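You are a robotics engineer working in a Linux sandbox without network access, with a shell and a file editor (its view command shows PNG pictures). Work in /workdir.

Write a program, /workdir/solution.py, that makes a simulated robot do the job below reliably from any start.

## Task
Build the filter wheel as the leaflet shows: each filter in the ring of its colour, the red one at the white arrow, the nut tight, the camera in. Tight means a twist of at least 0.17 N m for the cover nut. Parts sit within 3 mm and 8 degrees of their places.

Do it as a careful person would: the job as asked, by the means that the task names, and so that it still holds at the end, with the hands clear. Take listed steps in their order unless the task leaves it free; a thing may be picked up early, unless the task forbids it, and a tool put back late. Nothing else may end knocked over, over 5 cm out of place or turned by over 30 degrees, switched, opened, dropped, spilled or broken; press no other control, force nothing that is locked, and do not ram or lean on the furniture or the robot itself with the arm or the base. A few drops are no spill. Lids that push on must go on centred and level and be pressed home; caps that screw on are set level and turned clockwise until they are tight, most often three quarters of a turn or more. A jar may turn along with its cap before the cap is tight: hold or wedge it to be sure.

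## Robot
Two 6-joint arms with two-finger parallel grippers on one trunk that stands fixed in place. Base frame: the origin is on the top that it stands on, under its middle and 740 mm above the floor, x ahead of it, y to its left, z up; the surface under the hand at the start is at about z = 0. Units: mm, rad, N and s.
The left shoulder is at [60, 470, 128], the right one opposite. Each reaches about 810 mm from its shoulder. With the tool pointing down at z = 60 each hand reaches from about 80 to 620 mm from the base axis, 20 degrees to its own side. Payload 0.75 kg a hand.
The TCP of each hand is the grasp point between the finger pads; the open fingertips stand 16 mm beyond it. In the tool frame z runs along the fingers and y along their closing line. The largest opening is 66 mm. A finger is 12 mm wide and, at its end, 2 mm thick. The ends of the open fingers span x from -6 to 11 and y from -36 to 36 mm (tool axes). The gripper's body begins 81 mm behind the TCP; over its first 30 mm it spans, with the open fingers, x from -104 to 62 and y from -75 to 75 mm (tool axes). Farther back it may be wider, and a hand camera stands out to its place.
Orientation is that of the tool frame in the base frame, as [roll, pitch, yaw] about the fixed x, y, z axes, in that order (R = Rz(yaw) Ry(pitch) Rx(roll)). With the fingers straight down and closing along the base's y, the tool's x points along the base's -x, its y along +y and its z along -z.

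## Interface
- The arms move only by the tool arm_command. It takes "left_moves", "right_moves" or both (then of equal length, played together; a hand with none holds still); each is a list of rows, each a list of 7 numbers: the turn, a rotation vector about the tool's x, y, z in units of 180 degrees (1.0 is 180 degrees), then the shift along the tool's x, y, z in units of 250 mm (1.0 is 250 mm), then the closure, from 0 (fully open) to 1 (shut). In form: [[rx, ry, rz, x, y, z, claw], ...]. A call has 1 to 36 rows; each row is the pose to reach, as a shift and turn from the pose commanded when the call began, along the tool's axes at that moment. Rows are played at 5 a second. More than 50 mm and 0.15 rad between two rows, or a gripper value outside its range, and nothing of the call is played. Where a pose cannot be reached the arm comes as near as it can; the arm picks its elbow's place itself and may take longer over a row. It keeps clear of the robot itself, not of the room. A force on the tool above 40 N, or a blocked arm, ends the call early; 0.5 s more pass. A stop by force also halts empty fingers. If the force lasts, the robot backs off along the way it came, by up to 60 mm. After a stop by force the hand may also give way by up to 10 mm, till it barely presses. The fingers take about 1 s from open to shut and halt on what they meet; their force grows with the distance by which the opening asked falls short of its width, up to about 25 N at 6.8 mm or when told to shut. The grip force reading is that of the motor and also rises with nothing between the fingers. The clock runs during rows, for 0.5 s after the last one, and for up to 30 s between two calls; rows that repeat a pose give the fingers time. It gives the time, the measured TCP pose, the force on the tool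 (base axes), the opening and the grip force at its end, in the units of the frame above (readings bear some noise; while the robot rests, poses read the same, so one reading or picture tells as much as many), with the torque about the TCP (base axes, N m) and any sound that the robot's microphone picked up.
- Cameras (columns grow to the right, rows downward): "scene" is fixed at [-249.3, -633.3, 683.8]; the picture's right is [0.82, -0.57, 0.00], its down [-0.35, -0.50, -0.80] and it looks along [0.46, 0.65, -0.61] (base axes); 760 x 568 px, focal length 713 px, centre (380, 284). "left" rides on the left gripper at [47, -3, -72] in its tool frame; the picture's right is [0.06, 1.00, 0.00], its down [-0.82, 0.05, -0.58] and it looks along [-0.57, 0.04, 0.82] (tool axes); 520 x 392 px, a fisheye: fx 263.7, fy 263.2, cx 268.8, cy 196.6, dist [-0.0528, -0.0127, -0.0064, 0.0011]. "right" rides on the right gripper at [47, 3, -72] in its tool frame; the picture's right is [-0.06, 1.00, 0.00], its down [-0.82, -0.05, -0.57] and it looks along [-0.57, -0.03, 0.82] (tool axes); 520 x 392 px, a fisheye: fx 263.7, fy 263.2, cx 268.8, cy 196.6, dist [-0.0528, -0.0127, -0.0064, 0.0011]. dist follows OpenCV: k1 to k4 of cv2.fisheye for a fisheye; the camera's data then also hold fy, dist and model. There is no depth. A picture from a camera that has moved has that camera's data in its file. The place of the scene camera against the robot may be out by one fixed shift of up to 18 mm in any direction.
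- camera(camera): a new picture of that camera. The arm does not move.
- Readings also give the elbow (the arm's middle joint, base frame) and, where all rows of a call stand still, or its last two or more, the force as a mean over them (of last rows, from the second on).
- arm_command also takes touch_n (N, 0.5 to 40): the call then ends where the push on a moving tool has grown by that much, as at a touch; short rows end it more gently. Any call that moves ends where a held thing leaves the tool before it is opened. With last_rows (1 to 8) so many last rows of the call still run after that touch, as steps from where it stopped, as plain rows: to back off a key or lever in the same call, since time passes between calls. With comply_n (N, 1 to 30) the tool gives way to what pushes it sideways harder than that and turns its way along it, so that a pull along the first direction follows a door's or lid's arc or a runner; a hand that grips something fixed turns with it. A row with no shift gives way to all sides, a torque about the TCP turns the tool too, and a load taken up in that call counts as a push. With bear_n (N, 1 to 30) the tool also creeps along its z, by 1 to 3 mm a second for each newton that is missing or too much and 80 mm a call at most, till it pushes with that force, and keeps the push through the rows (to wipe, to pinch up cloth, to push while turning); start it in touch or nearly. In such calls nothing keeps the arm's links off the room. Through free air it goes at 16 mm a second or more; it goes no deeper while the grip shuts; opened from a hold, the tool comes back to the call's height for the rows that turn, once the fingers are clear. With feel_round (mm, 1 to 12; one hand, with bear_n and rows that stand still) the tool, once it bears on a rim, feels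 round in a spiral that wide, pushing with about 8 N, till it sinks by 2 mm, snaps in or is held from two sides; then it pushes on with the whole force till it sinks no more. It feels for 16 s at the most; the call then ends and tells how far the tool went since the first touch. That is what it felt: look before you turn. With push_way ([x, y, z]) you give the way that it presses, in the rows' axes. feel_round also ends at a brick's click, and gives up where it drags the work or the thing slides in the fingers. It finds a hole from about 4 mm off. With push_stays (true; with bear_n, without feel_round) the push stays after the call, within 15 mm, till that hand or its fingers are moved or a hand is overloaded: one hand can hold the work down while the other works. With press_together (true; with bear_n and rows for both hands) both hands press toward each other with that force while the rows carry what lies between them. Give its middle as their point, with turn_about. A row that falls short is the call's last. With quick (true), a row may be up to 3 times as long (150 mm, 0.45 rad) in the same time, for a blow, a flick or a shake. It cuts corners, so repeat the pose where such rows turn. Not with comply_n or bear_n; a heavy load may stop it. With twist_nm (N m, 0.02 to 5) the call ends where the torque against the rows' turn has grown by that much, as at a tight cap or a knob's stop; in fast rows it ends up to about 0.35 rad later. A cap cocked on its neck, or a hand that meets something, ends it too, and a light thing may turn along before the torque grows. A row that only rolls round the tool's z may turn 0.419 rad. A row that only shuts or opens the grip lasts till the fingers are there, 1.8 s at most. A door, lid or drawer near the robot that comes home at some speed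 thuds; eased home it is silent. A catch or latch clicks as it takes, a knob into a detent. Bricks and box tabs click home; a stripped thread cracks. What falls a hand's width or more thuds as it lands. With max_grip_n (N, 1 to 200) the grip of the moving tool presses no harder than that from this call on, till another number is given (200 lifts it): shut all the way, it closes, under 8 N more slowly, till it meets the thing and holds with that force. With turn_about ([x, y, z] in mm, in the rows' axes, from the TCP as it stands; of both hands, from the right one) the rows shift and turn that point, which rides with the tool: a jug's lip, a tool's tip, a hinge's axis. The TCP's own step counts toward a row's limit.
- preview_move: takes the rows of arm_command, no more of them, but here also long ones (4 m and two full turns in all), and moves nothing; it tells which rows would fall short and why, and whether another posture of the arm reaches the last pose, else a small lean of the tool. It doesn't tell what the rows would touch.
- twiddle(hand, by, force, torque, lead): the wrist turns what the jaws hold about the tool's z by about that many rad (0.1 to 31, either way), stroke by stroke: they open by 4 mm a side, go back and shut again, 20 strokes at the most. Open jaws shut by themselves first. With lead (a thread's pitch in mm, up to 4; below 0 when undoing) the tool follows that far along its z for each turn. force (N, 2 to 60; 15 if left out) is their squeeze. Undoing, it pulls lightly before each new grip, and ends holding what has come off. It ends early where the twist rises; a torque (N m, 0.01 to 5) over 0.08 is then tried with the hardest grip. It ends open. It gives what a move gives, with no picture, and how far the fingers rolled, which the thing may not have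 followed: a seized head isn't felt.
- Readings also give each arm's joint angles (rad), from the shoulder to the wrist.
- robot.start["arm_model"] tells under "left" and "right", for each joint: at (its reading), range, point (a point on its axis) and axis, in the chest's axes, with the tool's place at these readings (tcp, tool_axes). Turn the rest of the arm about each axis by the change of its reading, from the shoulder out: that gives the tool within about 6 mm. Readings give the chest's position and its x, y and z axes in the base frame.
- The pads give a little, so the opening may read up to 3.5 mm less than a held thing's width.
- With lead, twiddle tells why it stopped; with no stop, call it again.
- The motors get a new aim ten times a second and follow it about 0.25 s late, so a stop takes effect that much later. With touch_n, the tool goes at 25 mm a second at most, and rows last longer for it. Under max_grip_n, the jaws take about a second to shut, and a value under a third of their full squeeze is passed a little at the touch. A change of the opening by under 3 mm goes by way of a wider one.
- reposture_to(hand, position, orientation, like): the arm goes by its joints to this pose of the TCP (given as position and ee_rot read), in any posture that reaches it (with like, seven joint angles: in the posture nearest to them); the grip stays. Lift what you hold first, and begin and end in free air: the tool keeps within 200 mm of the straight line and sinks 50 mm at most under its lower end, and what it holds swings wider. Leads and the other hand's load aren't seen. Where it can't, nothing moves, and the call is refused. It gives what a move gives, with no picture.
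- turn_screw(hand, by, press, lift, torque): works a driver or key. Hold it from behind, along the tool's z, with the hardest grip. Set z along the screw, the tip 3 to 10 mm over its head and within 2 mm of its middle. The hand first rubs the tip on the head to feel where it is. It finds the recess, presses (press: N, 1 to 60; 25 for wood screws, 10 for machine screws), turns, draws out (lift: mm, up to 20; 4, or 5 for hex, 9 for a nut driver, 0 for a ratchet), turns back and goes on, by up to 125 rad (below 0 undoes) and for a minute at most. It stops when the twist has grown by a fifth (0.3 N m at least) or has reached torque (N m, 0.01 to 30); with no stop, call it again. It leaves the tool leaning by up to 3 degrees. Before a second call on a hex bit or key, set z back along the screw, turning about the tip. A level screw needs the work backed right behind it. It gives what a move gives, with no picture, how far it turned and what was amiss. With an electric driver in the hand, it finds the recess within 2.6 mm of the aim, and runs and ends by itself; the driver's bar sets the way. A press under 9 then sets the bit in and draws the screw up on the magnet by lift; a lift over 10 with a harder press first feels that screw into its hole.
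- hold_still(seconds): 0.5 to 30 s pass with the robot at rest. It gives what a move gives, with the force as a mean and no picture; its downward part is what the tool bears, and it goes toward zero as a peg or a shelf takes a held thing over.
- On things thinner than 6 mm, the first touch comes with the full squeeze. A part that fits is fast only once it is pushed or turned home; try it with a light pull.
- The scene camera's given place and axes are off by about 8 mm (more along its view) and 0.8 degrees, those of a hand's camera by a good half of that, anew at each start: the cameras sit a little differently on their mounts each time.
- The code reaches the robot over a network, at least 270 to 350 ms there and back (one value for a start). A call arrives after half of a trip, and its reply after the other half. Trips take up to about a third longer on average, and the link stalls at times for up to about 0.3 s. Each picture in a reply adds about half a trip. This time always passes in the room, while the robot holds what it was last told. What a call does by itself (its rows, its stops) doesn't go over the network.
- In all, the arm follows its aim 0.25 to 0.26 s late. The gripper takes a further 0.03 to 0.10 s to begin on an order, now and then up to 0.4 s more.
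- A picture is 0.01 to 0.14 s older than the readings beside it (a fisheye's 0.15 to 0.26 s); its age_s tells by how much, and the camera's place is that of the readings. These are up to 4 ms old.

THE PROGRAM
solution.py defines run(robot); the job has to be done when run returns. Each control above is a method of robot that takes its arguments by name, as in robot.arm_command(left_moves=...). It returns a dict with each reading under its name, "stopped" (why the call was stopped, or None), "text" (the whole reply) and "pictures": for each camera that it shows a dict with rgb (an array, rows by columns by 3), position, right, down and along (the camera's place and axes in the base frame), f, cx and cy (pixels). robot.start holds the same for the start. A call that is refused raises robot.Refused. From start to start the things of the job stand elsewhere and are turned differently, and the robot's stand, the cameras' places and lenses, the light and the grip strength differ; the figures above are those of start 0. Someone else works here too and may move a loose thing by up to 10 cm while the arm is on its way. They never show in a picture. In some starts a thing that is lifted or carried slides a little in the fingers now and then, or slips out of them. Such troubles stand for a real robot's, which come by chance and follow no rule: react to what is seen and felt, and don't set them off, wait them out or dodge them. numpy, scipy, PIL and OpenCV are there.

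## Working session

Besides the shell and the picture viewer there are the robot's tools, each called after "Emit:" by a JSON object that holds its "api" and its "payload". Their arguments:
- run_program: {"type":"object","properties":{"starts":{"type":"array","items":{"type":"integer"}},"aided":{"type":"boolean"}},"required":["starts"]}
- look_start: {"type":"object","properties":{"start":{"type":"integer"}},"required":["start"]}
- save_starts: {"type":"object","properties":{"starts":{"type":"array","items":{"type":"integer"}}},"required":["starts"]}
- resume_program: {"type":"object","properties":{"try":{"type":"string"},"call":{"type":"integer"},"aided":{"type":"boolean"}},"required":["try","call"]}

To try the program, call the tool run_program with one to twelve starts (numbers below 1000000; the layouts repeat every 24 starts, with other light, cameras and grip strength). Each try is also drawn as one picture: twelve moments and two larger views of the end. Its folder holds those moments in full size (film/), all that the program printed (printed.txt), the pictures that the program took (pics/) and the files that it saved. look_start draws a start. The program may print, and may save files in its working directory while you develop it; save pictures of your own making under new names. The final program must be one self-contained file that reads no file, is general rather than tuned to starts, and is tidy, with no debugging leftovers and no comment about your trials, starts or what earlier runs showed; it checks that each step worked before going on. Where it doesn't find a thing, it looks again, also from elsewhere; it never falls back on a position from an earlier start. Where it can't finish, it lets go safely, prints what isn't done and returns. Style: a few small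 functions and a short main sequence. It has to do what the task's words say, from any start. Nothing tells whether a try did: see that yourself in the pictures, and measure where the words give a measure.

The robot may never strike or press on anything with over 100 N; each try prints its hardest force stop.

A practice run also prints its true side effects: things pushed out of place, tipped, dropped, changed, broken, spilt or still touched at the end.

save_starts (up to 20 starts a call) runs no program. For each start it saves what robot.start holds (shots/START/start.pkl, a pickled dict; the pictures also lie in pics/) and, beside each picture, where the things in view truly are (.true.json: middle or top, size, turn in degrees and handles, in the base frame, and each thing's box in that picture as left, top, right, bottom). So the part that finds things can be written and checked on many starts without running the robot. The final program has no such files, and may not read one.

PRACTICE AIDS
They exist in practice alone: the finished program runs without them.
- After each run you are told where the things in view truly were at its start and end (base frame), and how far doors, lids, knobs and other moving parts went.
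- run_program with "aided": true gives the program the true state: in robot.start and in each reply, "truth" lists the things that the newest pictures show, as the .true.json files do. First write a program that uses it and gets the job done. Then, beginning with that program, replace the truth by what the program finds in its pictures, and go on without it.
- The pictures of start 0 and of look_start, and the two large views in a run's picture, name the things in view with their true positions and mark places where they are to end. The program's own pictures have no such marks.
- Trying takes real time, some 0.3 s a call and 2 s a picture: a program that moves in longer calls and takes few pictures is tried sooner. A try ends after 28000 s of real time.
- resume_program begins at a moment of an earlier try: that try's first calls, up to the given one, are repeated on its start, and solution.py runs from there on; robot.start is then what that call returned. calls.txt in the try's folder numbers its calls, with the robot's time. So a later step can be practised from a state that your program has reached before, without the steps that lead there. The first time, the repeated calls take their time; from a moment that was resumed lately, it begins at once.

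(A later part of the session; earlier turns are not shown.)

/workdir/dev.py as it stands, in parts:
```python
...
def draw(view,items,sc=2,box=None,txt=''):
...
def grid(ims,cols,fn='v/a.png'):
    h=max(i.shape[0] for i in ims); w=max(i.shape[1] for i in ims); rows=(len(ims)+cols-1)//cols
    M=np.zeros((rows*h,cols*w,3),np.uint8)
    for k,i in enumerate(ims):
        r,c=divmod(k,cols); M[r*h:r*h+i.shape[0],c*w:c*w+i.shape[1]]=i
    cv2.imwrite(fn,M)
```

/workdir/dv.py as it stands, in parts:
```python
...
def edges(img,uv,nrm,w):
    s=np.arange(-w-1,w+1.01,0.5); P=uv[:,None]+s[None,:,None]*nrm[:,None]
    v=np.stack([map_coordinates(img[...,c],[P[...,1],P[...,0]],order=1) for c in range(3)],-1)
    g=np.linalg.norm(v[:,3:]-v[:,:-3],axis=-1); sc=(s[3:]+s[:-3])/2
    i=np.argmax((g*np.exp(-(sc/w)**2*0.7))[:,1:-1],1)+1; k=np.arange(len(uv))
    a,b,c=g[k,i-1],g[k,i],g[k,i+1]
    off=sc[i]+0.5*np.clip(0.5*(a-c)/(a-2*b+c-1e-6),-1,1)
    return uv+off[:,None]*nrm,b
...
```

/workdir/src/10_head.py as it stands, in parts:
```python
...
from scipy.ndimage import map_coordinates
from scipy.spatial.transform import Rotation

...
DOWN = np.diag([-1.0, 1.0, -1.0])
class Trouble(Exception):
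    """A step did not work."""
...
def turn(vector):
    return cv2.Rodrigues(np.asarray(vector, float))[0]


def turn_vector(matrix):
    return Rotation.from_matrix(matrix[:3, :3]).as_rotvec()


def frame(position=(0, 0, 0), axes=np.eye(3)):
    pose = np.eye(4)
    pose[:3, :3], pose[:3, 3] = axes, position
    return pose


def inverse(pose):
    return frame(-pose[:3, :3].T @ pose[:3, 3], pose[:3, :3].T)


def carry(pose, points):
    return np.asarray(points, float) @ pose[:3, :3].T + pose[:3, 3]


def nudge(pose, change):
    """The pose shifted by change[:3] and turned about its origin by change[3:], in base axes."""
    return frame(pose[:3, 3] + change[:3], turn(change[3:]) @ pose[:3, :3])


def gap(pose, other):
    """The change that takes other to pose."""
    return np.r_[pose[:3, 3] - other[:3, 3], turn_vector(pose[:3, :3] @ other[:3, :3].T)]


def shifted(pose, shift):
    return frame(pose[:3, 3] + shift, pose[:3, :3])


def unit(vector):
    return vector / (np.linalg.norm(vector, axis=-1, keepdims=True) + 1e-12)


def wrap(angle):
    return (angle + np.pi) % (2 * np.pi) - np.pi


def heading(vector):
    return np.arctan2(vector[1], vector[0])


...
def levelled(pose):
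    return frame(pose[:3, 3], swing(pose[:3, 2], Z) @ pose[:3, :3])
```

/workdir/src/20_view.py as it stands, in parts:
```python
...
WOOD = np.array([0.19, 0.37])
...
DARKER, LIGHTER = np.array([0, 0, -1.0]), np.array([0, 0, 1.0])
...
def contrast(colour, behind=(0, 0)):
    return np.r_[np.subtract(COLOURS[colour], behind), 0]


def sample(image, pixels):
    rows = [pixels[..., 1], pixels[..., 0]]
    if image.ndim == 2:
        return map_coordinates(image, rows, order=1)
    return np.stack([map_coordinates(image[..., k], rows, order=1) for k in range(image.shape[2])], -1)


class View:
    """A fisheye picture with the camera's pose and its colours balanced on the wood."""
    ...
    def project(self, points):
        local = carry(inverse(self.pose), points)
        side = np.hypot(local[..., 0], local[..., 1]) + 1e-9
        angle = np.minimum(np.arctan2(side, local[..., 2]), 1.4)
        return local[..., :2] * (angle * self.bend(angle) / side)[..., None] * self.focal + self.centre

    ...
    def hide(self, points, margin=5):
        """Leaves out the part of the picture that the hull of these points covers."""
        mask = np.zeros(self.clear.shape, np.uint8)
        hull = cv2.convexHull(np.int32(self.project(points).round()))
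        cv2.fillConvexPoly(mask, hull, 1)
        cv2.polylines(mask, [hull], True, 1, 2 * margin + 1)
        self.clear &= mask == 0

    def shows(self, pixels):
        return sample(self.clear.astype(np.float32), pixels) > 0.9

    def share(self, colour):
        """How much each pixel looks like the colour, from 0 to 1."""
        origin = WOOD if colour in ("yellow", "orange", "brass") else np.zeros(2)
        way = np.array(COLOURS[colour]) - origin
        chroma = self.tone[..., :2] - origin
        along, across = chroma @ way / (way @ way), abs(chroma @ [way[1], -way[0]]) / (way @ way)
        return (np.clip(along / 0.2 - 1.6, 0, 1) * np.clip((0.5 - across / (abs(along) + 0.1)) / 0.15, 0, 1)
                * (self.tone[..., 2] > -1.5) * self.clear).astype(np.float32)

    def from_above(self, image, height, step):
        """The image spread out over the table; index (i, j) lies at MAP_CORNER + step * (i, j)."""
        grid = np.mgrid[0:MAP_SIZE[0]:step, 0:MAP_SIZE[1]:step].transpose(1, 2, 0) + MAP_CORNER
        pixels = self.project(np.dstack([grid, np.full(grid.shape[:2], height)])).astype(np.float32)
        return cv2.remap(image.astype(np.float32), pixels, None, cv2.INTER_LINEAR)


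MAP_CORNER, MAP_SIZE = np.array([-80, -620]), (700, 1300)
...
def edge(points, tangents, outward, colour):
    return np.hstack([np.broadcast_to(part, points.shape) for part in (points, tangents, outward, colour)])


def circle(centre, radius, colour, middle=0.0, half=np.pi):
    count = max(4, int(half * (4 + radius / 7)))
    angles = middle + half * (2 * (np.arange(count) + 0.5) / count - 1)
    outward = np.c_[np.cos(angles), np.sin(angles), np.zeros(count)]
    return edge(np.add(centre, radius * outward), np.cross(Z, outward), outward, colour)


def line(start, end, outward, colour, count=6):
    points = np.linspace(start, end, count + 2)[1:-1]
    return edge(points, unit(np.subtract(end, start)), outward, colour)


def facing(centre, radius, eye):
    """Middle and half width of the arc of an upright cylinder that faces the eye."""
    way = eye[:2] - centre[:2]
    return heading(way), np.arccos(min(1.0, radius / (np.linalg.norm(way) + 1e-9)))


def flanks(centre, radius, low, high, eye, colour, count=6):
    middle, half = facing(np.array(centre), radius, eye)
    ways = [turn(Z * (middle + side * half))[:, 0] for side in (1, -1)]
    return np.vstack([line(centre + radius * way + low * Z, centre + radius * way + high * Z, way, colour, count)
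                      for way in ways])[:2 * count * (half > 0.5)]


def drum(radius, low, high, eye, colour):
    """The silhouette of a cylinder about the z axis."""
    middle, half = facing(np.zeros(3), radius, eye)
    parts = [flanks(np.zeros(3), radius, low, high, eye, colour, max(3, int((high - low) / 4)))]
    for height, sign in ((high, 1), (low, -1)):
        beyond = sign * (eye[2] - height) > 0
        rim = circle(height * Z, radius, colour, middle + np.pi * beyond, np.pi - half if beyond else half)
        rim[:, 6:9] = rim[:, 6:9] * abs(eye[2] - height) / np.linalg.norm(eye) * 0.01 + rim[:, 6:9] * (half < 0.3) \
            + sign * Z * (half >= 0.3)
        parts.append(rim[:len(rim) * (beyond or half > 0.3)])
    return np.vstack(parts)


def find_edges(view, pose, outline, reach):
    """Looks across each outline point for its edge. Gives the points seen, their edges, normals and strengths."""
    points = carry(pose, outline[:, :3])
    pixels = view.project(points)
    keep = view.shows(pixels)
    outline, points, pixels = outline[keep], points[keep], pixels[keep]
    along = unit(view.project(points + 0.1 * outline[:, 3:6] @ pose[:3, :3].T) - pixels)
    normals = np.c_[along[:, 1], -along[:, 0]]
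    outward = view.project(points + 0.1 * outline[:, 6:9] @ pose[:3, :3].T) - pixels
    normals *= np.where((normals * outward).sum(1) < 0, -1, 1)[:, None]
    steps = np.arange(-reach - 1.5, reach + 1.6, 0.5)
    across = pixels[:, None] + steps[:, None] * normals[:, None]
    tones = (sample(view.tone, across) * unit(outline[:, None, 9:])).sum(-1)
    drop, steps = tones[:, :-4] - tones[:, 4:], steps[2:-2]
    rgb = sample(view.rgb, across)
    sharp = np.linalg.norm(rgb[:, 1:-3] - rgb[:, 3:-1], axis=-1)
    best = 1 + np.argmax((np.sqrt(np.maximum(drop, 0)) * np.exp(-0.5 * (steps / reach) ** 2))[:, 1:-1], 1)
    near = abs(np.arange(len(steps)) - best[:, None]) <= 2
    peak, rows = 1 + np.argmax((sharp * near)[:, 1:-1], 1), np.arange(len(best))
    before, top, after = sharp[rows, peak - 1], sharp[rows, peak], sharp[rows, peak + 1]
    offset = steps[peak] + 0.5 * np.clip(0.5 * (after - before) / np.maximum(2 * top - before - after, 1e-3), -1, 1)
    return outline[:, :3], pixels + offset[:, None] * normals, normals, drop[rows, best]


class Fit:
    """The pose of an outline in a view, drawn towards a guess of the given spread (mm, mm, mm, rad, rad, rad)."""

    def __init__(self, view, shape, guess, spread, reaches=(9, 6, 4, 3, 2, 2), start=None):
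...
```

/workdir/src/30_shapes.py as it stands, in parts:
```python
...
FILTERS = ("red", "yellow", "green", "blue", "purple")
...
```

```bash
cd /workdir && cat > h4.py <<'E'
from dev import *
from scipy.optimize import least_squares
from scipy.sparse import lil_matrix
G=pickle.load(open('fing.pkl','rb'))
P=np.array([[5.6,0.2,20],[-2.4,0,18],[-27.9,6.8,-48],[17.5,20.5,-30],[5.6,1,20]])
def mk(P,o):
    def shape(eye):
        out=[]
        for sg in(-1,1):
            A,B,C,D,E=(P+[0,o/2,0])*[1,sg,1]
            out+=[line(A,B,-sg*Y,DARKER,4),line(B,C,-sg*Y,DARKER,14),line(E,D,X,DARKER,10)]
        return np.vstack(out)
    return shape
V=[[View(p,m) for p,o in g] for g,m in G]
T=[np.eye(4) for g in G]
for it in range(3):
    obs=[]; sc=[]
    for k,(g,m) in enumerate(G):
        sh=mk(P,g[0][1])
        fs=[Fit(V[k][0],sh,np.eye(4),[4,4,4,.007,.007,.007],reaches=(20,14,9,6,4,3,2),start=frame(s)) for s in ([[0,0,0],[-4,0,6],[4,0,-6]] if it==0 else [T[k][:3,3]])]
        f=max(fs,key=lambda f:f.score); T[k]=f.pose; sc.append(f.score)
        if f.score<0.3: continue
        for v,(p,o) in zip(V[k],g):
            pts,e,n,s=find_edges(v,f.pose,mk(P,o)(None),3)
            if len(pts)==56: obs.append((k,v,o,e,n,np.clip(s/0.3,0,1)))
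    print(np.array(sc))
    def res(x):
        Q=x[:15].reshape(5,3); ch=x[15:].reshape(-1,6); out=[]
        for k,v,o,e,n,w in obs:
            out.append(w*((v.project(carry(nudge(np.eye(4),ch[k]),mk(Q,o)(None)[:,:3]))-e)*n).sum(1)/0.3)
        return np.r_[np.concatenate(out),(ch/[3,3,3,.005,.005,.005]).ravel(),(Q-P).ravel()/5]
    x0=np.r_[P.ravel(),np.ravel([gap(t,np.eye(4)) for t in T])]
    S=lil_matrix((len(res(x0)),len(x0))); S[:,:15]=1
    for i,ob in enumerate(obs): S[56*i:56*i+56,15+6*ob[0]:21+6*ob[0]]=1
    for j in range(len(x0)-15): S[56*len(obs)+j,15+j]=1
    r=least_squares(res,x0,jac_sparsity=S,loss='soft_l1',x_scale='jac',max_nfev=25)
    P=r.x[:15].reshape(5,3); ch=r.x[15:].reshape(-1,6); T=[nudge(np.eye(4),c) for c in ch]
    print(P,'\n',ch.mean(0),ch.std(0),np.median(abs(r.fun[:56*len(obs)]))*.3,len(obs))
print(ch[:3]); print(ch[3::2].mean(0),ch[4::2].mean(0))
grid([draw(V[k][0],[(mk(P,66),T[k])],sc=1.5,box=[60,100,480,360],txt='%.2f'%sc[k]) for k in np.argsort(sc)[:6]],2)
E
time python3 h4.py
```

```text
[0.71 0.7  0.68 0.66 0.68 0.6  0.61 0.68 0.57 0.6  0.72 0.66 0.7  0.76 0.68 0.72 0.63 0.76 0.6  0.72 0.61 0.64 0.72 0.74 0.37 0.63 0.67 0.73 0.63 0.66 0.67 0.32 0.57 0.65 0.73
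 0.62 0.7  0.66 0.71 0.7  0.66 0.65 0.64 0.39 0.65 0.74 0.65 0.72 0.75 0.76 0.58]
[[ 12.17   0.12  18.31]
 [ -2.42  -0.1   16.94]
 [-27.94   7.06 -53.08]
 [ 17.92  23.58 -33.7 ]
 [  5.89  -0.1   23.26]] 
 [ 0.22  0.4  -0.23  0.   -0.   -0.  ] [3.55 2.97 4.84 0.01 0.   0.01] 0.13808554376359847 63
[0.9  0.91 0.9  0.87 0.89 0.86 0.85 0.91 0.89 0.91 0.83 0.9  0.87 0.9  0.86 0.9  0.84 0.92 0.8  0.91 0.81 0.88 0.82 0.88 0.45 0.8  0.84 0.92 0.81 0.88 0.88 0.83 0.79 0.89 0.86
 0.87 0.85 0.89 0.88 0.88 0.85 0.9  0.87 0.51 0.73 0.92 0.91 0.92 0.88 0.85 0.75]
[[ 12.88   0.07  16.9 ]
 [ -1.94  -0.12  16.59]
 [-28.57   7.38 -56.31]
 [ 16.88  21.38 -27.98]
 [  6.43  -1.02  23.57]] 
 [-0.14  0.43  0.06  0.   -0.   -0.  ] [3.69 3.01 4.86 0.01 0.   0.01] 0.1300547085425405 63
[0.88 0.89 0.87 0.89 0.88 0.86 0.83 0.91 0.87 0.91 0.86 0.9  0.87 0.9  0.83 0.91 0.86 0.9  0.83 0.88 0.81 0.92 0.83 0.9  0.87 0.84 0.79 0.91 0.84 0.89 0.87 0.86 0.78 0.85 0.85
 0.88 0.86 0.89 0.88 0.87 0.9  0.87 0.88 0.49 0.73 0.89 0.91 0.88 0.9  0.83 0.74]
[[ 10.87   0.04  16.79]
 [ -1.8   -0.13  16.51]
 [-28.56   7.45 -56.54]
 [ 15.7   18.   -20.91]
 [  6.35  -0.43  23.41]] 
 [-0.33  0.48  0.18  0.   -0.   -0.  ] [3.64 3.07 4.64 0.01 0.   0.01] 0.1428181558855796 62
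[[-1.91  1.09  7.64  0.01  0.    0.  ]
 [-1.58 -0.15  1.47  0.01 -0.   -0.01]
 [-0.02  1.66 -0.79  0.01  0.    0.01]]
[-0.34  0.6   1.15  0.   -0.    0.  ] [-0.22  0.31 -1.1  -0.   -0.   -0.  ]
real	0m41.047s
user	0m40.524s
sys	0m0.671s
```

View /workdir/v/a.png

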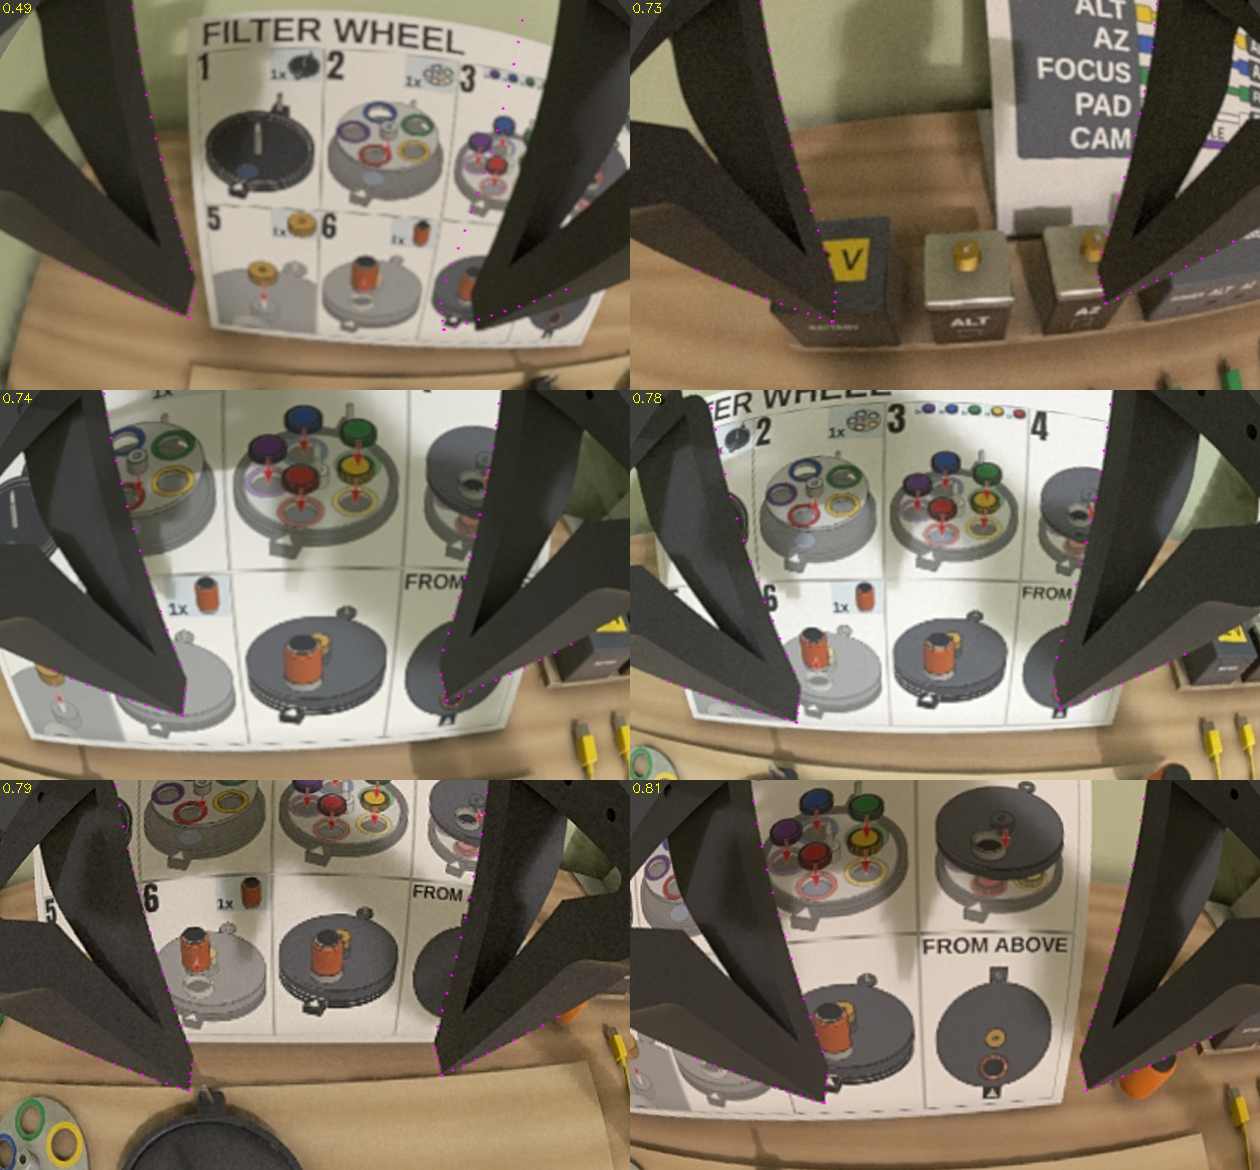

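```bash
cd /workdir && python3 - <<'E'
s=open('src/20_view.py').read()
a=s.index('def drum(')
s=s[:a]+'''def drum(radius, low, high, eye, colour):
    """The silhouette of a cylinder about the z axis."""
    middle, half = facing(np.zeros(3), radius, eye)
    parts = [flanks(np.zeros(3), radius, low, high, eye, colour, max(2, int((high - low) / 4)))]
    for height, way in ((high, 1), (low, -1)):
        face_seen = way * (eye[2] - height) > 0
        rim = circle(height * Z, radius, colour, middle + np.pi * face_seen, np.pi - half if face_seen else half)
        rim[:, 6:9] += way * Z * (not face_seen) * 9 if half > 0.3 else 0
        parts.append(rim[:len(rim) * int(face_seen or half > 0.3)])
    return np.vstack(parts)


def find_edges(view, pose, outline, reach):
    """Looks across each outline point for its edge. Gives the points seen, their edges, normals and strengths."""
    points = carry(pose, outline[:, :3])
    pixels = view.project(points)
    keep = view.shows(pixels)
    outline, points, pixels = outline[keep], points[keep], pixels[keep]
    along = unit(view.project(points + 0.1 * outline[:, 3:6] @ pose[:3, :3].T) - pixels)
    normals = np.c_[along[:, 1], -along[:, 0]]
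    outward = view.project(points + 0.1 * outline[:, 6:9] @ pose[:3, :3].T) - pixels
    normals *= np.where((normals * outward).sum(1) < 0, -1, 1)[:, None]
    steps = np.arange(-reach - 1.5, reach + 1.6, 0.5)
    across = pixels[:, None] + steps[:, None] * normals[:, None]
    tones = (sample(view.tone, across) * unit(outline[:, None, 9:])).sum(-1)
    drop, steps = (tones[:, :-4] - tones[:, 4:]) * view.shows(across[:, 2:-2]), steps[2:-2]
    rgb = sample(view.rgb, across)
    sharp = np.linalg.norm(rgb[:, 1:-3] - rgb[:, 3:-1], axis=-1)
    best = 1 + np.argmax((np.sqrt(np.maximum(drop, 0)) * np.exp(-0.5 * (steps / reach) ** 2))[:, 1:-1], 1)
    near = abs(np.arange(len(steps)) - best[:, None]) <= 2
    peak, rows = 1 + np.argmax((sharp * near)[:, 1:-1], 1), np.arange(len(best))
    before, top, after = sharp[rows, peak - 1], sharp[rows, peak], sharp[rows, peak + 1]
    offset = steps[peak] + 0.5 * np.clip(0.5 * (after - before) / np.maximum(2 * top - before - after, 1e-3), -1, 1)
    return outline[:, :3], pixels + offset[:, None] * normals, normals, np.clip(drop[rows, best] / 0.06 - 0.3, 0, 1)


class Fit:
    """The pose of an outline in some views, drawn towards a guess of the given spread (three mm, three rad)."""

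    def __init__(self, views, shape, guess, spread, reaches=(9, 6, 4, 3, 2, 2), start=None):
        self.pose, prior = guess if start is None else start, np.diag(1 / np.square(spread))
        for reach in reaches:
            outlines = [shape(carry(inverse(self.pose), view.pose[:3, 3])) for view in views]
            found = [find_edges(view, self.pose, outline, reach) for view, outline in zip(views, outlines)]
            trust = np.concatenate([edges[3] for edges in found])
            for _ in range(2):
                poses = np.array([nudge(self.pose, change) for change in np.vstack([np.zeros(6), 1e-4 * np.eye(6)])])
                misses = np.hstack([((view.project(points @ poses[:, :3, :3].transpose(0, 2, 1) + poses[:, None, :3, 3])
                                      - edges) * normals).sum(-1) for view, (points, edges, normals, _) in zip(views, found)])
                miss, slopes = misses[0], (misses[1:] - misses[0]) / 1e-4
                weighted = slopes * trust / (1 + (miss / (0.22 * reach)) ** 2) / (0.5 * reach) ** 2
                self.certainty = weighted @ slopes.T
                pull = weighted @ miss + prior @ gap(self.pose, guess)
                self.pose = nudge(self.pose, -np.linalg.solve(self.certainty + prior, pull))
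        self.score = (trust * np.exp(-miss ** 2)).sum() / max(len(trust), 0.35 * sum(map(len, outlines)))
'''
open('src/20_view.py','w').write(s)
E
cat >> src/30_shapes.py <<'E'


def filter_shape(colour):
    def shape(eye):
        rings = [circle(12.5 * Z, 13.3, DARKER), circle(12.5 * Z, 11.5, LIGHTER)]
        return np.vstack([drum(15.8, 5, 12.5, eye, contrast(colour, WOOD))] + rings * int(eye[2] > 20))
    return shape


def finger_shape(eye):
    """The edges of the open fingers, in the tool frame."""
    parts = []
    for mirror in ([1, 1, 1], [1, -1, 1]):
        corners = np.array([[8.5, 33, 16.7], [-1.8, 32.87, 16.5], [-28.56, 40.45, -56.5], [7.9, 35.6, 16.1], [15.7, 51, -20.9]])
        near, far, root, back, shoulder = corners * mirror
        parts += [line(near, far, -Y * mirror, DARKER, 5), line(far, root, -Y * mirror, DARKER, 14),
                  line(back, shoulder, X, DARKER, 10)]
    return np.vstack(parts)


FINGER = np.array([[8.5, 0, 16.5], [-2, 0, 16.5], [8.5, 2, 16.5], [-29, 7, -57], [17, 22, -26], [26, 42, -35], [-29, 45, -57]])
E
cat > src/40_arm.py <<'E'


# ---------------------------------------------------------------- the arms

JOINTS = [0, 1, 3, 4, 5, 6]
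FRICTION = np.array([4.5, 9, 7.5, 2, 0.5, 6]) / 1000
SAG = np.array([0, 4.3, 3, 13, 18, 0]) / 1e5
WIDEST, TIP = 66, 16.3


class Arm:
    """One arm, with its joints' offsets, its camera's mount and the play that friction leaves in each joint."""

    def __init__(self, robot, side):
        self.robot, self.side, self.sign = robot, side, 1 if side == "left" else -1
        model, chest = robot.start["arm_model"][side], robot.start["chest position"]
        self.zero, self.limits, self.pivots, self.axes = (np.array(model[key])[JOINTS] for key in ("at", "range", "point", "axis"))
        self.pivots, self.axes = self.pivots + chest, unit(self.axes)
        self.home = frame(np.add(model["tcp"], chest), Rotation.from_matrix(np.transpose(model["tool_axes"])).as_matrix())
        self.offsets, self.slack, self.closure = np.zeros(6), np.zeros(6), 0.0
        self.note(robot.start)
        picture = robot.start["pictures"][side]
        axes = Rotation.from_matrix(np.transpose([picture[key] for key in ("right", "down", "along")])).as_matrix()
        self.mount = inverse(self.pose) @ frame(picture["position"], axes)

    def forward(self, joints):
        """The tool's pose and Jacobian."""
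        moved, axes, pivots = np.eye(4), [], []
        for axis, pivot, angle in zip(self.axes, self.pivots, joints - self.zero):
            axes.append(moved[:3, :3] @ axis)
            pivots.append(carry(moved, pivot))
            step = turn(axis * angle)
            moved = moved @ frame(pivot - step @ pivot, step)
        pose = moved @ self.home
        return pose, np.hstack([np.cross(axes, pose[:3, 3] - pivots), axes]).T

    def solve(self, pose, joints=None):
        """The joint angles for a pose, near the given ones or else with the elbow up; None if it is out of reach."""
        if joints is None:
            bearing = heading(carry(pose, -200 * Z) - self.pivots[1])
            roll = wrap(heading(np.cross(pose[:3, 1], Z)) - bearing)
            joints = np.array([-self.sign * bearing, 0.2, 1.6, 0, 1.3, self.sign * roll])
        for _ in range(25):
            reached, jacobian = self.forward(joints)
            step = np.linalg.solve(jacobian, gap(pose, reached))
            joints = joints + step / max(1, abs(step).max() / 0.35)
            if abs(step).max() < 1e-4:
                return joints
        return None

    def note(self, reply):
        read = {key[len(self.side) + 1:]: value for key, value in reply.items() if key.startswith(self.side)}
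        pose = frame(read["position"], Rotation.from_euler("xyz", read["ee_rot"]).as_matrix())
        self.joints = self.solve(pose, np.array(read["joint angles"])[JOINTS])
        self.opening, self.force, self.reply = read["opening"], np.array(read["force"]), reply

    @property
    def pose(self):
        return self.forward(self.joints + self.offsets)[0]

    def aim(self, joints, slack):
        """The pose to command so that the joints come to rest at these readings."""
        pose, jacobian = self.forward(joints)
        lever = jacobian[2] - 130 * np.cross(jacobian[3:].T, pose[:3, 2])[:, 2]
        return self.forward(joints + SAG * lever + slack)[0]

    def play(self, poses, rest=1, **options):
        """Plays tool poses as rows, each aimed ahead of the friction."""
        joints, slack, rows = self.joints, self.slack, []
        origin = inverse(self.aim(joints, slack))
        for pose in poses:
            goal = self.solve(pose, joints + self.offsets)
            if goal is None:
                raise Trouble("a pose is out of reach")
            way = np.clip((goal - self.offsets - joints) / 0.0012, -1, 1)
            slack, joints = slack + way ** 2 * (np.sign(way) * FRICTION - slack), goal - self.offsets
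            row = origin @ self.aim(joints, slack)
            rows.append([*turn_vector(row) / np.pi, *row[:3, 3] / 250, self.closure])
        rows = rows or [[0, 0, 0, 0, 0, 0, self.closure]]
        self.note(self.robot.arm_command(**{self.side + "_moves": np.array(rows + rows[-1:] * rest).tolist()}, **options))
        self.slack = slack
        return self.reply["stopped"]

    def move(self, pose, step=35, rest=1, **options):
        """Goes straight to a pose, turning the way that the joints allow."""
        while True:
            start, here, goal = self.joints + self.offsets, self.pose[:3, 3], self.solve(pose)
            if goal is None:
                raise Trouble("a pose is out of reach")
            turns = [self.forward(start + (goal - start) * share)[0][:3, :3] for share in np.linspace(0, 1, 7)]
            angle = sum(np.linalg.norm(turn_vector(a.T @ b)) for a, b in zip(turns, turns[1:]))
            count = int(max(np.linalg.norm(pose[:3, 3] - here) / step, angle / 0.11)) + 1
            shares = np.arange(1, count + 1)[:min(30, int(2.6 / max(angle, 1e-6) * count))] / count
            stopped = self.play([frame(here + (pose[:3, 3] - here) * share, self.forward(start + (goal - start) * share)[0][:3, :3])
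                                 for share in shares], rest, **options)
            if stopped or len(shares) == count:
                return stopped

    def settle(self, pose, within=0.7, tries=8):
        """Corrects small misses at the fingertips till the hand rests at the pose."""
        for _ in range(tries):
            miss = carry(pose, TIP * Z) - carry(self.pose, TIP * Z)
            if np.linalg.norm(miss * [1, 1, 0.5]) < within:
                break
            self.move(pose)

    def grip(self, opening, **options):
        self.closure = float(np.clip(1 - opening / WIDEST, 0, 1))
        self.play([], rest=2, **options)

    def look(self):
        self.note(self.robot.camera(camera=self.side))
        view = View(self.reply["pictures"][self.side], self.pose @ self.mount)
        view.joints = self.joints
        for mirror in ([1, 1, 1], [1, -1, 1]):
            view.hide(carry(self.pose, (FINGER + self.opening / 2 * Y) * mirror), 3)
        return view
E
cat > h5.py <<'E'
from dev import *
class Rb: pass
import itertools
ims=[]
for s in (2,10,19):
    st,LOG,M=pickle.load(open(f'runs/007_start{s}/log.pkl','rb'))
    rb=Rb(); rb.start=st
    for side,L in(('left',LOG[:20]),('right',LOG[26:])):
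        A=Arm(rb,side)
        for n in (0,5,10):
            p=dict(L[0]['pictures'][side]); p['rgb']=np.max([r['pictures'][side]['rgb'] for r in L[n:n+4]],0)
            v=View(p,A.mount); t=time.time()
            f=Fit([v],finger_shape,np.eye(4),[5,5,6,.007,.007,.007],(40,30,20,14,9,6,4,3,2,2))
            print(s,side,round(f.score,2),gap(f.pose,np.eye(4))*[1,1,1,1e3,1e3,1e3],time.time()-t)
        v=View(L[3]['pictures'][side],inverse(f.pose)@A.mount)
        for m in([1,1,1],[1,-1,1]): v.hide((FINGER+33*Y)*m,3)
        ims.append(draw(v,[(finger_shape,np.eye(4))],sc=1))
st,LOG,M=pickle.load(open(f'runs/007_start2/log.pkl','rb'));rb.start=st;A=Arm(rb,'left')
p=dict(LOG[20]['pictures']['left']); f=Fit([View(p,A.mount)],finger_shape,np.eye(4),[5,5,6,.007,.007,.007],(40,30,20,14,9,6,4,3,2,2))
for r in LOG[22:25]:
    v=View(r['pictures']['left'],inverse(f.pose)@A.mount)
    for m in([1,1,1],[1,-1,1]): v.hide((FINGER+r['read']['left_opening']/2*Y)*m,3)
    ims.append(draw(v,[],sc=1))
grid(ims,3)
print(LOG[0].keys())
E
python3 h5.py
```

```text
2 left 0.95 [-2.02  1.21  7.84  6.49  2.47 -1.14] 0.04545307159423828
2 left 0.95 [-2.03  1.2   7.78  6.38  2.28 -1.24] 0.04679131507873535
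2 left 0.95 [-2.    1.22  7.85  6.52  2.03 -0.79] 0.04235053062438965
2 right 0.96 [ 1.63  2.1  -2.88  4.25 -1.85 -4.77] 0.043593645095825195
2 right 0.96 [ 1.62  2.11 -2.92  4.71 -1.64 -4.38] 0.04165840148925781
2 right 0.95 [ 1.63  2.09 -2.93  4.04 -1.34 -5.14] 0.04065513610839844
10 left 0.94 [-1.58 -0.16  1.32  4.67 -0.31 -4.84] 0.046064138412475586
10 left 0.95 [-1.58 -0.15  1.35  5.06 -0.56 -5.1 ] 0.04463624954223633
10 left 0.94 [-1.56 -0.14  1.32  5.01 -0.3  -4.42] 0.044144392013549805
10 right 0.95 [ 6.04  5.46 -9.71 -1.77 -0.16 -4.84] 0.04585099220275879
10 right 0.93 [ 6.06  5.47 -9.75 -1.28  0.62 -4.62] 0.04579973220825195
10 right 0.93 [ 6.06  5.45 -9.73 -1.44  0.27 -5.01] 0.047027587890625
19 left 0.93 [-0.12  1.37 -0.3   2.74  3.46  4.66] 0.04430127143859863
19 left 0.93 [-0.12  1.38 -0.31  3.4   3.31  4.97] 0.043321847915649414
19 left 0.93 [-0.09  1.38 -0.34  2.48  3.23  5.25] 0.043219566345214844
19 right 0.94 [ 2.16  4.43 -4.68 -0.24  0.89 -3.32] 0.04601550102233887
19 right 0.95 [ 2.18  4.43 -4.8  -0.23  1.44 -3.43] 0.042845964431762695
19 right 0.93 [ 2.22  4.42 -4.81 -0.19  1.43 -3.69] 0.04728531837463379
dict_keys(['stopped', 'text', 'taken', 'truth', 'pictures', 'read', 'q', 'aim'])
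```

View /workdir/v/a.png

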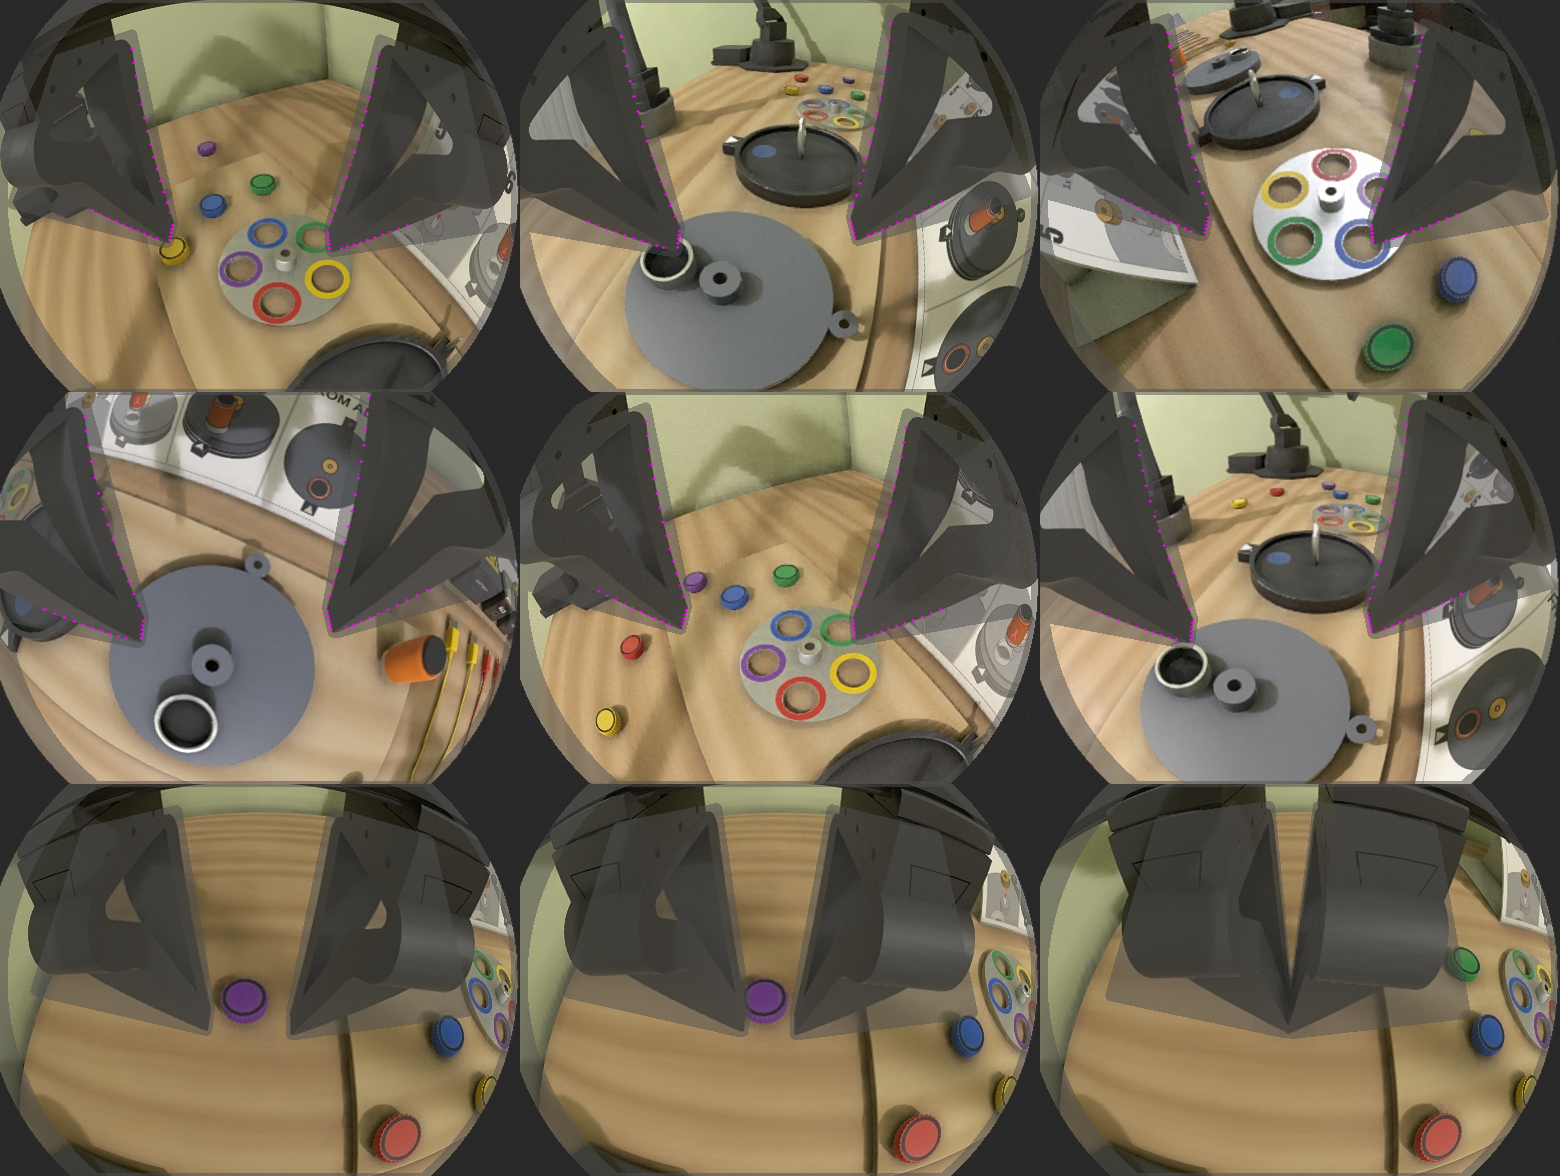

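```bash
cd /workdir && python3 - <<'E'
s=open('src/40_arm.py').read()
s=s.replace('''        picture = robot.start["pictures"][side]
        axes = Rotation.from_matrix(np.transpose([picture[key] for key in ("right", "down", "along")])).as_matrix()
        self.mount = inverse(self.pose) @ frame(picture["position"], axes)
''','''        self.mount = self.told_mount = inverse(self.pose) @ camera_pose(robot.start["pictures"][side])
''')
a=s.index('    def look(self):')
s=s[:a]+'''    def look(self):
        picture = self.robot.camera(camera=self.side)["pictures"][self.side]
        self.joints = self.solve(camera_pose(picture) @ inverse(self.told_mount), self.joints)
        return self.view(picture, self.joints)

    def view(self, picture, joints):
        """The picture as seen from these joint readings, with the fingers left out."""
        tool = self.forward(joints + self.offsets)[0]
        view = View(picture, tool @ self.mount)
        view.picture, view.joints = picture, joints
        for finger in fingers(self.opening):
            view.hide(carry(tool, finger), 3)
        return view
'''
s=s.replace('''

class Arm:''','''

def camera_pose(picture):
    return frame(picture["position"], Rotation.from_matrix(np.transpose([picture[k] for k in ("right", "down", "along")])).as_matrix())


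def fingers(opening):
    return [(FINGER + opening / 2 * Y) * [1, side, 1] for side in (1, -1)]


class Arm:''')
open('src/40_arm.py','w').write(s)
s=open('src/30_shapes.py').read()
s=s.replace('[26, 42, -35]','[21, 45, -33]')
s+='''

def nut_shape(eye):
    return np.vstack([drum(12.3, 0, 15, eye, contrast("brass", WOOD)), circle(15 * Z * (eye[2] > 7), 3.2, DARKER)])


def camera_shape(eye):
    body = drum(18.5, 12, 56, eye, contrast("orange", WOOD))
    return np.vstack([body, circle(60 * Z, 15, -contrast("orange"))[:99 * int(eye[2] > 70)]])


class Part:
    """A round part: how it looks, how it may lie (tilt, number of headings) and where it was last seen."""

    def __init__(self, name, colour, shape, radius, height, lies):
        self.name, self.colour, self.shape, self.radius, self.height, self.lies = name, colour, shape, radius, height, lies
        self.pose = None

    def middle(self, pose=None):
        return carry(self.pose if pose is None else pose, self.height / 2 * Z)

    def guesses(self, place):
        for angle, count in self.lies:
            height = 5 + self.height / 2 * abs(np.cos(angle)) + self.radius * np.sin(angle) * (angle > 1)
            for step in range(count):
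                axes = turn(Z * step * 2 * np.pi / count) @ turn(Y * angle)
                yield frame(place + (height - place[2]) * Z - axes[:, 2] * self.height / 2, axes)


def all_parts():
    parts = [Part("housing", "grey", housing_shape, 72, 16, [(0, 12)]), Part("disc", "grey", disc_shape, 63, 6, [(0, 16)]),
             Part("cover", "grey", cover_shape, 72, 17, [(0, 16)]),
             Part("nut", "brass", nut_shape, 12.5, 15, [(0, 1), (np.pi / 2, 12)]),
             Part("camera", "orange", camera_shape, 18.5, 60, [(0, 1), (np.pi / 2, 12)])]
    parts += [Part(colour, colour, filter_shape(colour), 16, 12.5, [(0, 1), (0.5, 6)]) for colour in FILTERS]
    return {part.name: part for part in parts}
'''
open('src/30_shapes.py','w').write(s)
s=open('src/20_view.py').read()
s=s.replace('''        """How much each pixel looks like the colour, from 0 to 1."""
''','''        """How much each pixel looks like the colour, from 0 to 1."""
        if colour == "grey":
            return np.clip(3.2 - 11 * self.tone[..., :2] @ unit(WOOD), 0, 1) * self.clear
''')
open('src/20_view.py','w').write(s)
E
cat > src/50_find.py <<'E'


# ---------------------------------------------------------------- finding things

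LOOSE, LEVEL = np.array([15, 15, 8, 0.25, 0.25, 0.4]), np.array([15, 15, 8, 0.002, 0.002, 0.4])
WIDE = (16, 11, 8, 5, 3, 2, 2)


def blobs(view, part, near=None, within=40, count=3):
    """The places on the table that look most like the part, by colour and size."""
    step, height = part.radius / 7, 5 + 0.7 * min(part.height, 40)
    like, seen = (view.from_above(image, height, step) for image in (view.share(part.colour), view.clear))
    reach = np.hypot(*np.mgrid[-13:14, -13:14])
    match = sum(sign * cv2.filter2D(like, -1, kernel) / np.maximum(cv2.filter2D(seen, -1, kernel), 0.5 * kernel.sum())
                for sign, kernel in ((1, 1.0 * (reach < 6.5)), (-0.9, 1.0 * (abs(reach - 11.5) < 1.5))))
    places = MAP_CORNER + step * np.indices(match.shape).transpose(1, 2, 0)
    match *= np.linalg.norm(places - view.pose[:2, 3], axis=-1) < 1.6 * view.pose[2, 3] + 50
    if near is not None:
        match *= np.linalg.norm(places - near[:2], axis=-1) < within
    for _ in range(count):
        best = np.unravel_index(match.argmax(), match.shape)
        if match[best] > 0.2:
            yield np.r_[places[best], height]
        match *= np.linalg.norm(places - places[best], axis=-1) > 1.5 * part.radius


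def spot(view, part, near=None, within=40):
    """The best fit of the part in a view, or None."""
    fits = [Fit([view], part.shape, guess, LOOSE, WIDE) for place in blobs(view, part, near, within) for guess in part.guesses(place)]
    return max((fit for fit in fits if fit.score > 0.35), key=lambda fit: fit.score, default=None)


def find_fingers(arm, views):
    """Corrects the camera's mount by the fingers, which stay dark and still in every picture."""
    picture = dict(views[0].picture, rgb=np.max([view.rgb for view in views], 0))
    fit = Fit([View(picture, arm.mount)], finger_shape, np.eye(4), [5, 5, 6, 0.007, 0.007, 0.007], (40, 30, 20) + WIDE)
    if fit.score < 0.6:
        raise Trouble(f"the {arm.side} camera does not show the fingers")
    arm.mount = inverse(fit.pose) @ arm.mount


def calibrate(arm, sightings):
    """Finds the joints' offsets that make all (view, fit) sightings of a level thing on the board agree. Gives its pose."""
    base, tips = levelled(sightings[0][1].pose), frame(TIP * Z)
    spread = np.r_[[0.03, 0.02, 0.02, 0.05, 0.03, 0.04], [0.3] * 3, [0.004] * 3, [50, 50, 1.5, 0.002, 0.002, 1]]
    base[2, 3] = 9
    floor = np.diag(np.square([0.3, 0.3, 0.3, 0.002, 0.002, 0.002]))
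    weights = [np.linalg.inv(np.linalg.cholesky(np.linalg.inv(fit.certainty + 1e-3 * np.eye(6)) + floor)) for _, fit in sightings]

    def mount(values):
        return nudge(tips, values[6:12]) @ inverse(tips) @ arm.mount

    def misses(values):
        return np.concatenate([values / spread] + [
            weight @ gap(arm.forward(view.joints + values[:6])[0] @ mount(values) @ inverse(view.pose) @ fit.pose,
                         nudge(base, values[12:])) for weight, (view, fit) in zip(weights, sightings)])

    values = least_squares(misses, np.zeros(18), x_scale=spread, loss="soft_l1", f_scale=2).x
    arm.offsets, arm.mount = values[:6], mount(values)
    return nudge(base, values[12:])
E
sed -i 's/^from scipy.spatial.transform import Rotation/from scipy.optimize import least_squares\nfrom scipy.spatial.transform import Rotation/' src/10_head.py
cat > build.sh <<'E'
#!/bin/bash
# usage: build.sh [extra files]
cd /workdir; cat src/[1-8]*.py "$@" > solution.py; python3 -m py_compile solution.py && wc -l solution.py
E
chmod +x build.sh
cat > e5.py <<'E'


import pickle
def hand_over(place, yaw, lean=0.0, roll=0.0):
    return frame(place, turn(Z * yaw) @ turn(-Y * lean) @ turn(X * roll) @ DOWN)

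def run(robot):
    L, R = Arm(robot, "left"), Arm(robot, "right")
    T = {t['name']: np.array(t['centre']) for t in robot.start['truth']}
    LOG = []
    def shot(A, tag):
        v = A.look(); LOG.append((A.side, tag, v.picture, v.joints, A.opening, A.reply.get('truth')))
    for A in (R, L):
        s = A.sign
        for i,(p, yaw, lean) in enumerate([((260, 200*s, 230), -0.9*s, 0), ((250, 330*s, 230), 1.9*s, -0.15), ((330, 330*s, 230), 0.2*s, -0.1), ((200, 250*s, 230), -2.4*s, -0.1), ((260, 400*s, 230), -0.3*s, 0)]):
            A.move(hand_over(p, yaw, lean)); shot(A, 'survey')
    c = T.get('wheel housing', np.array([265, 60, 39.]))
    for A in (L, R):
        az = heading(c - A.pivots[1])
        for dy, back, z, lean, roll in [(0, 60, 150, 0.1, 0), (1.3, 20, 115, 0, 0.25), (2.3, 0, 110, -0.25, 0.15), (0, 0, 105, 0.35, 0), (0, 100, 110, -0.1, 0), (-1.3, 20, 115, 0, -0.25), (-2.3, 0, 110, -0.25, -0.15), (0, 0, 105, 0.1, 0)]:
            P = hand_over(np.r_[c[:2], z] - back * turn(Z * (az + dy))[:, 0], az + dy, lean, roll)
            q = A.solve(P)
            if q is None or q[2] < 0.5: print('skip', A.side, dy, q); continue
            A.move(P); shot(A, 'cal'); print(A.side, gap(A.pose, P)[:3].round(1), end='; ')
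        errs = []
        for d in [(0,0,-5),(0,0,0),(0,0,0),(0,0,0),(3,0,0),(3,0,0),(3,0,0),(3,3,0),(3,3,0),(3,3,0),(0,0,-10),(0,0,-10),(0,0,-10),(0,0,-10)]:
            A.move(shifted(P, d)); errs.append(carry(A.pose, TIP*Z) - carry(shifted(P, d), TIP*Z))
        print(); print(np.round(errs, 1).T)
        for k in range(3):
            A.note(robot.hold_still(seconds=0.5)); print((carry(A.pose, TIP*Z) - carry(shifted(P, d), TIP*Z)).round(1), A.force, end='')
        print()
        A.move(hand_over((260, 400*A.sign, 230), -0.3*A.sign))
    pickle.dump((robot.start, LOG), open('log.pkl', 'wb'))
E
./build.sh e5.py
```

```text
570 solution.py
```

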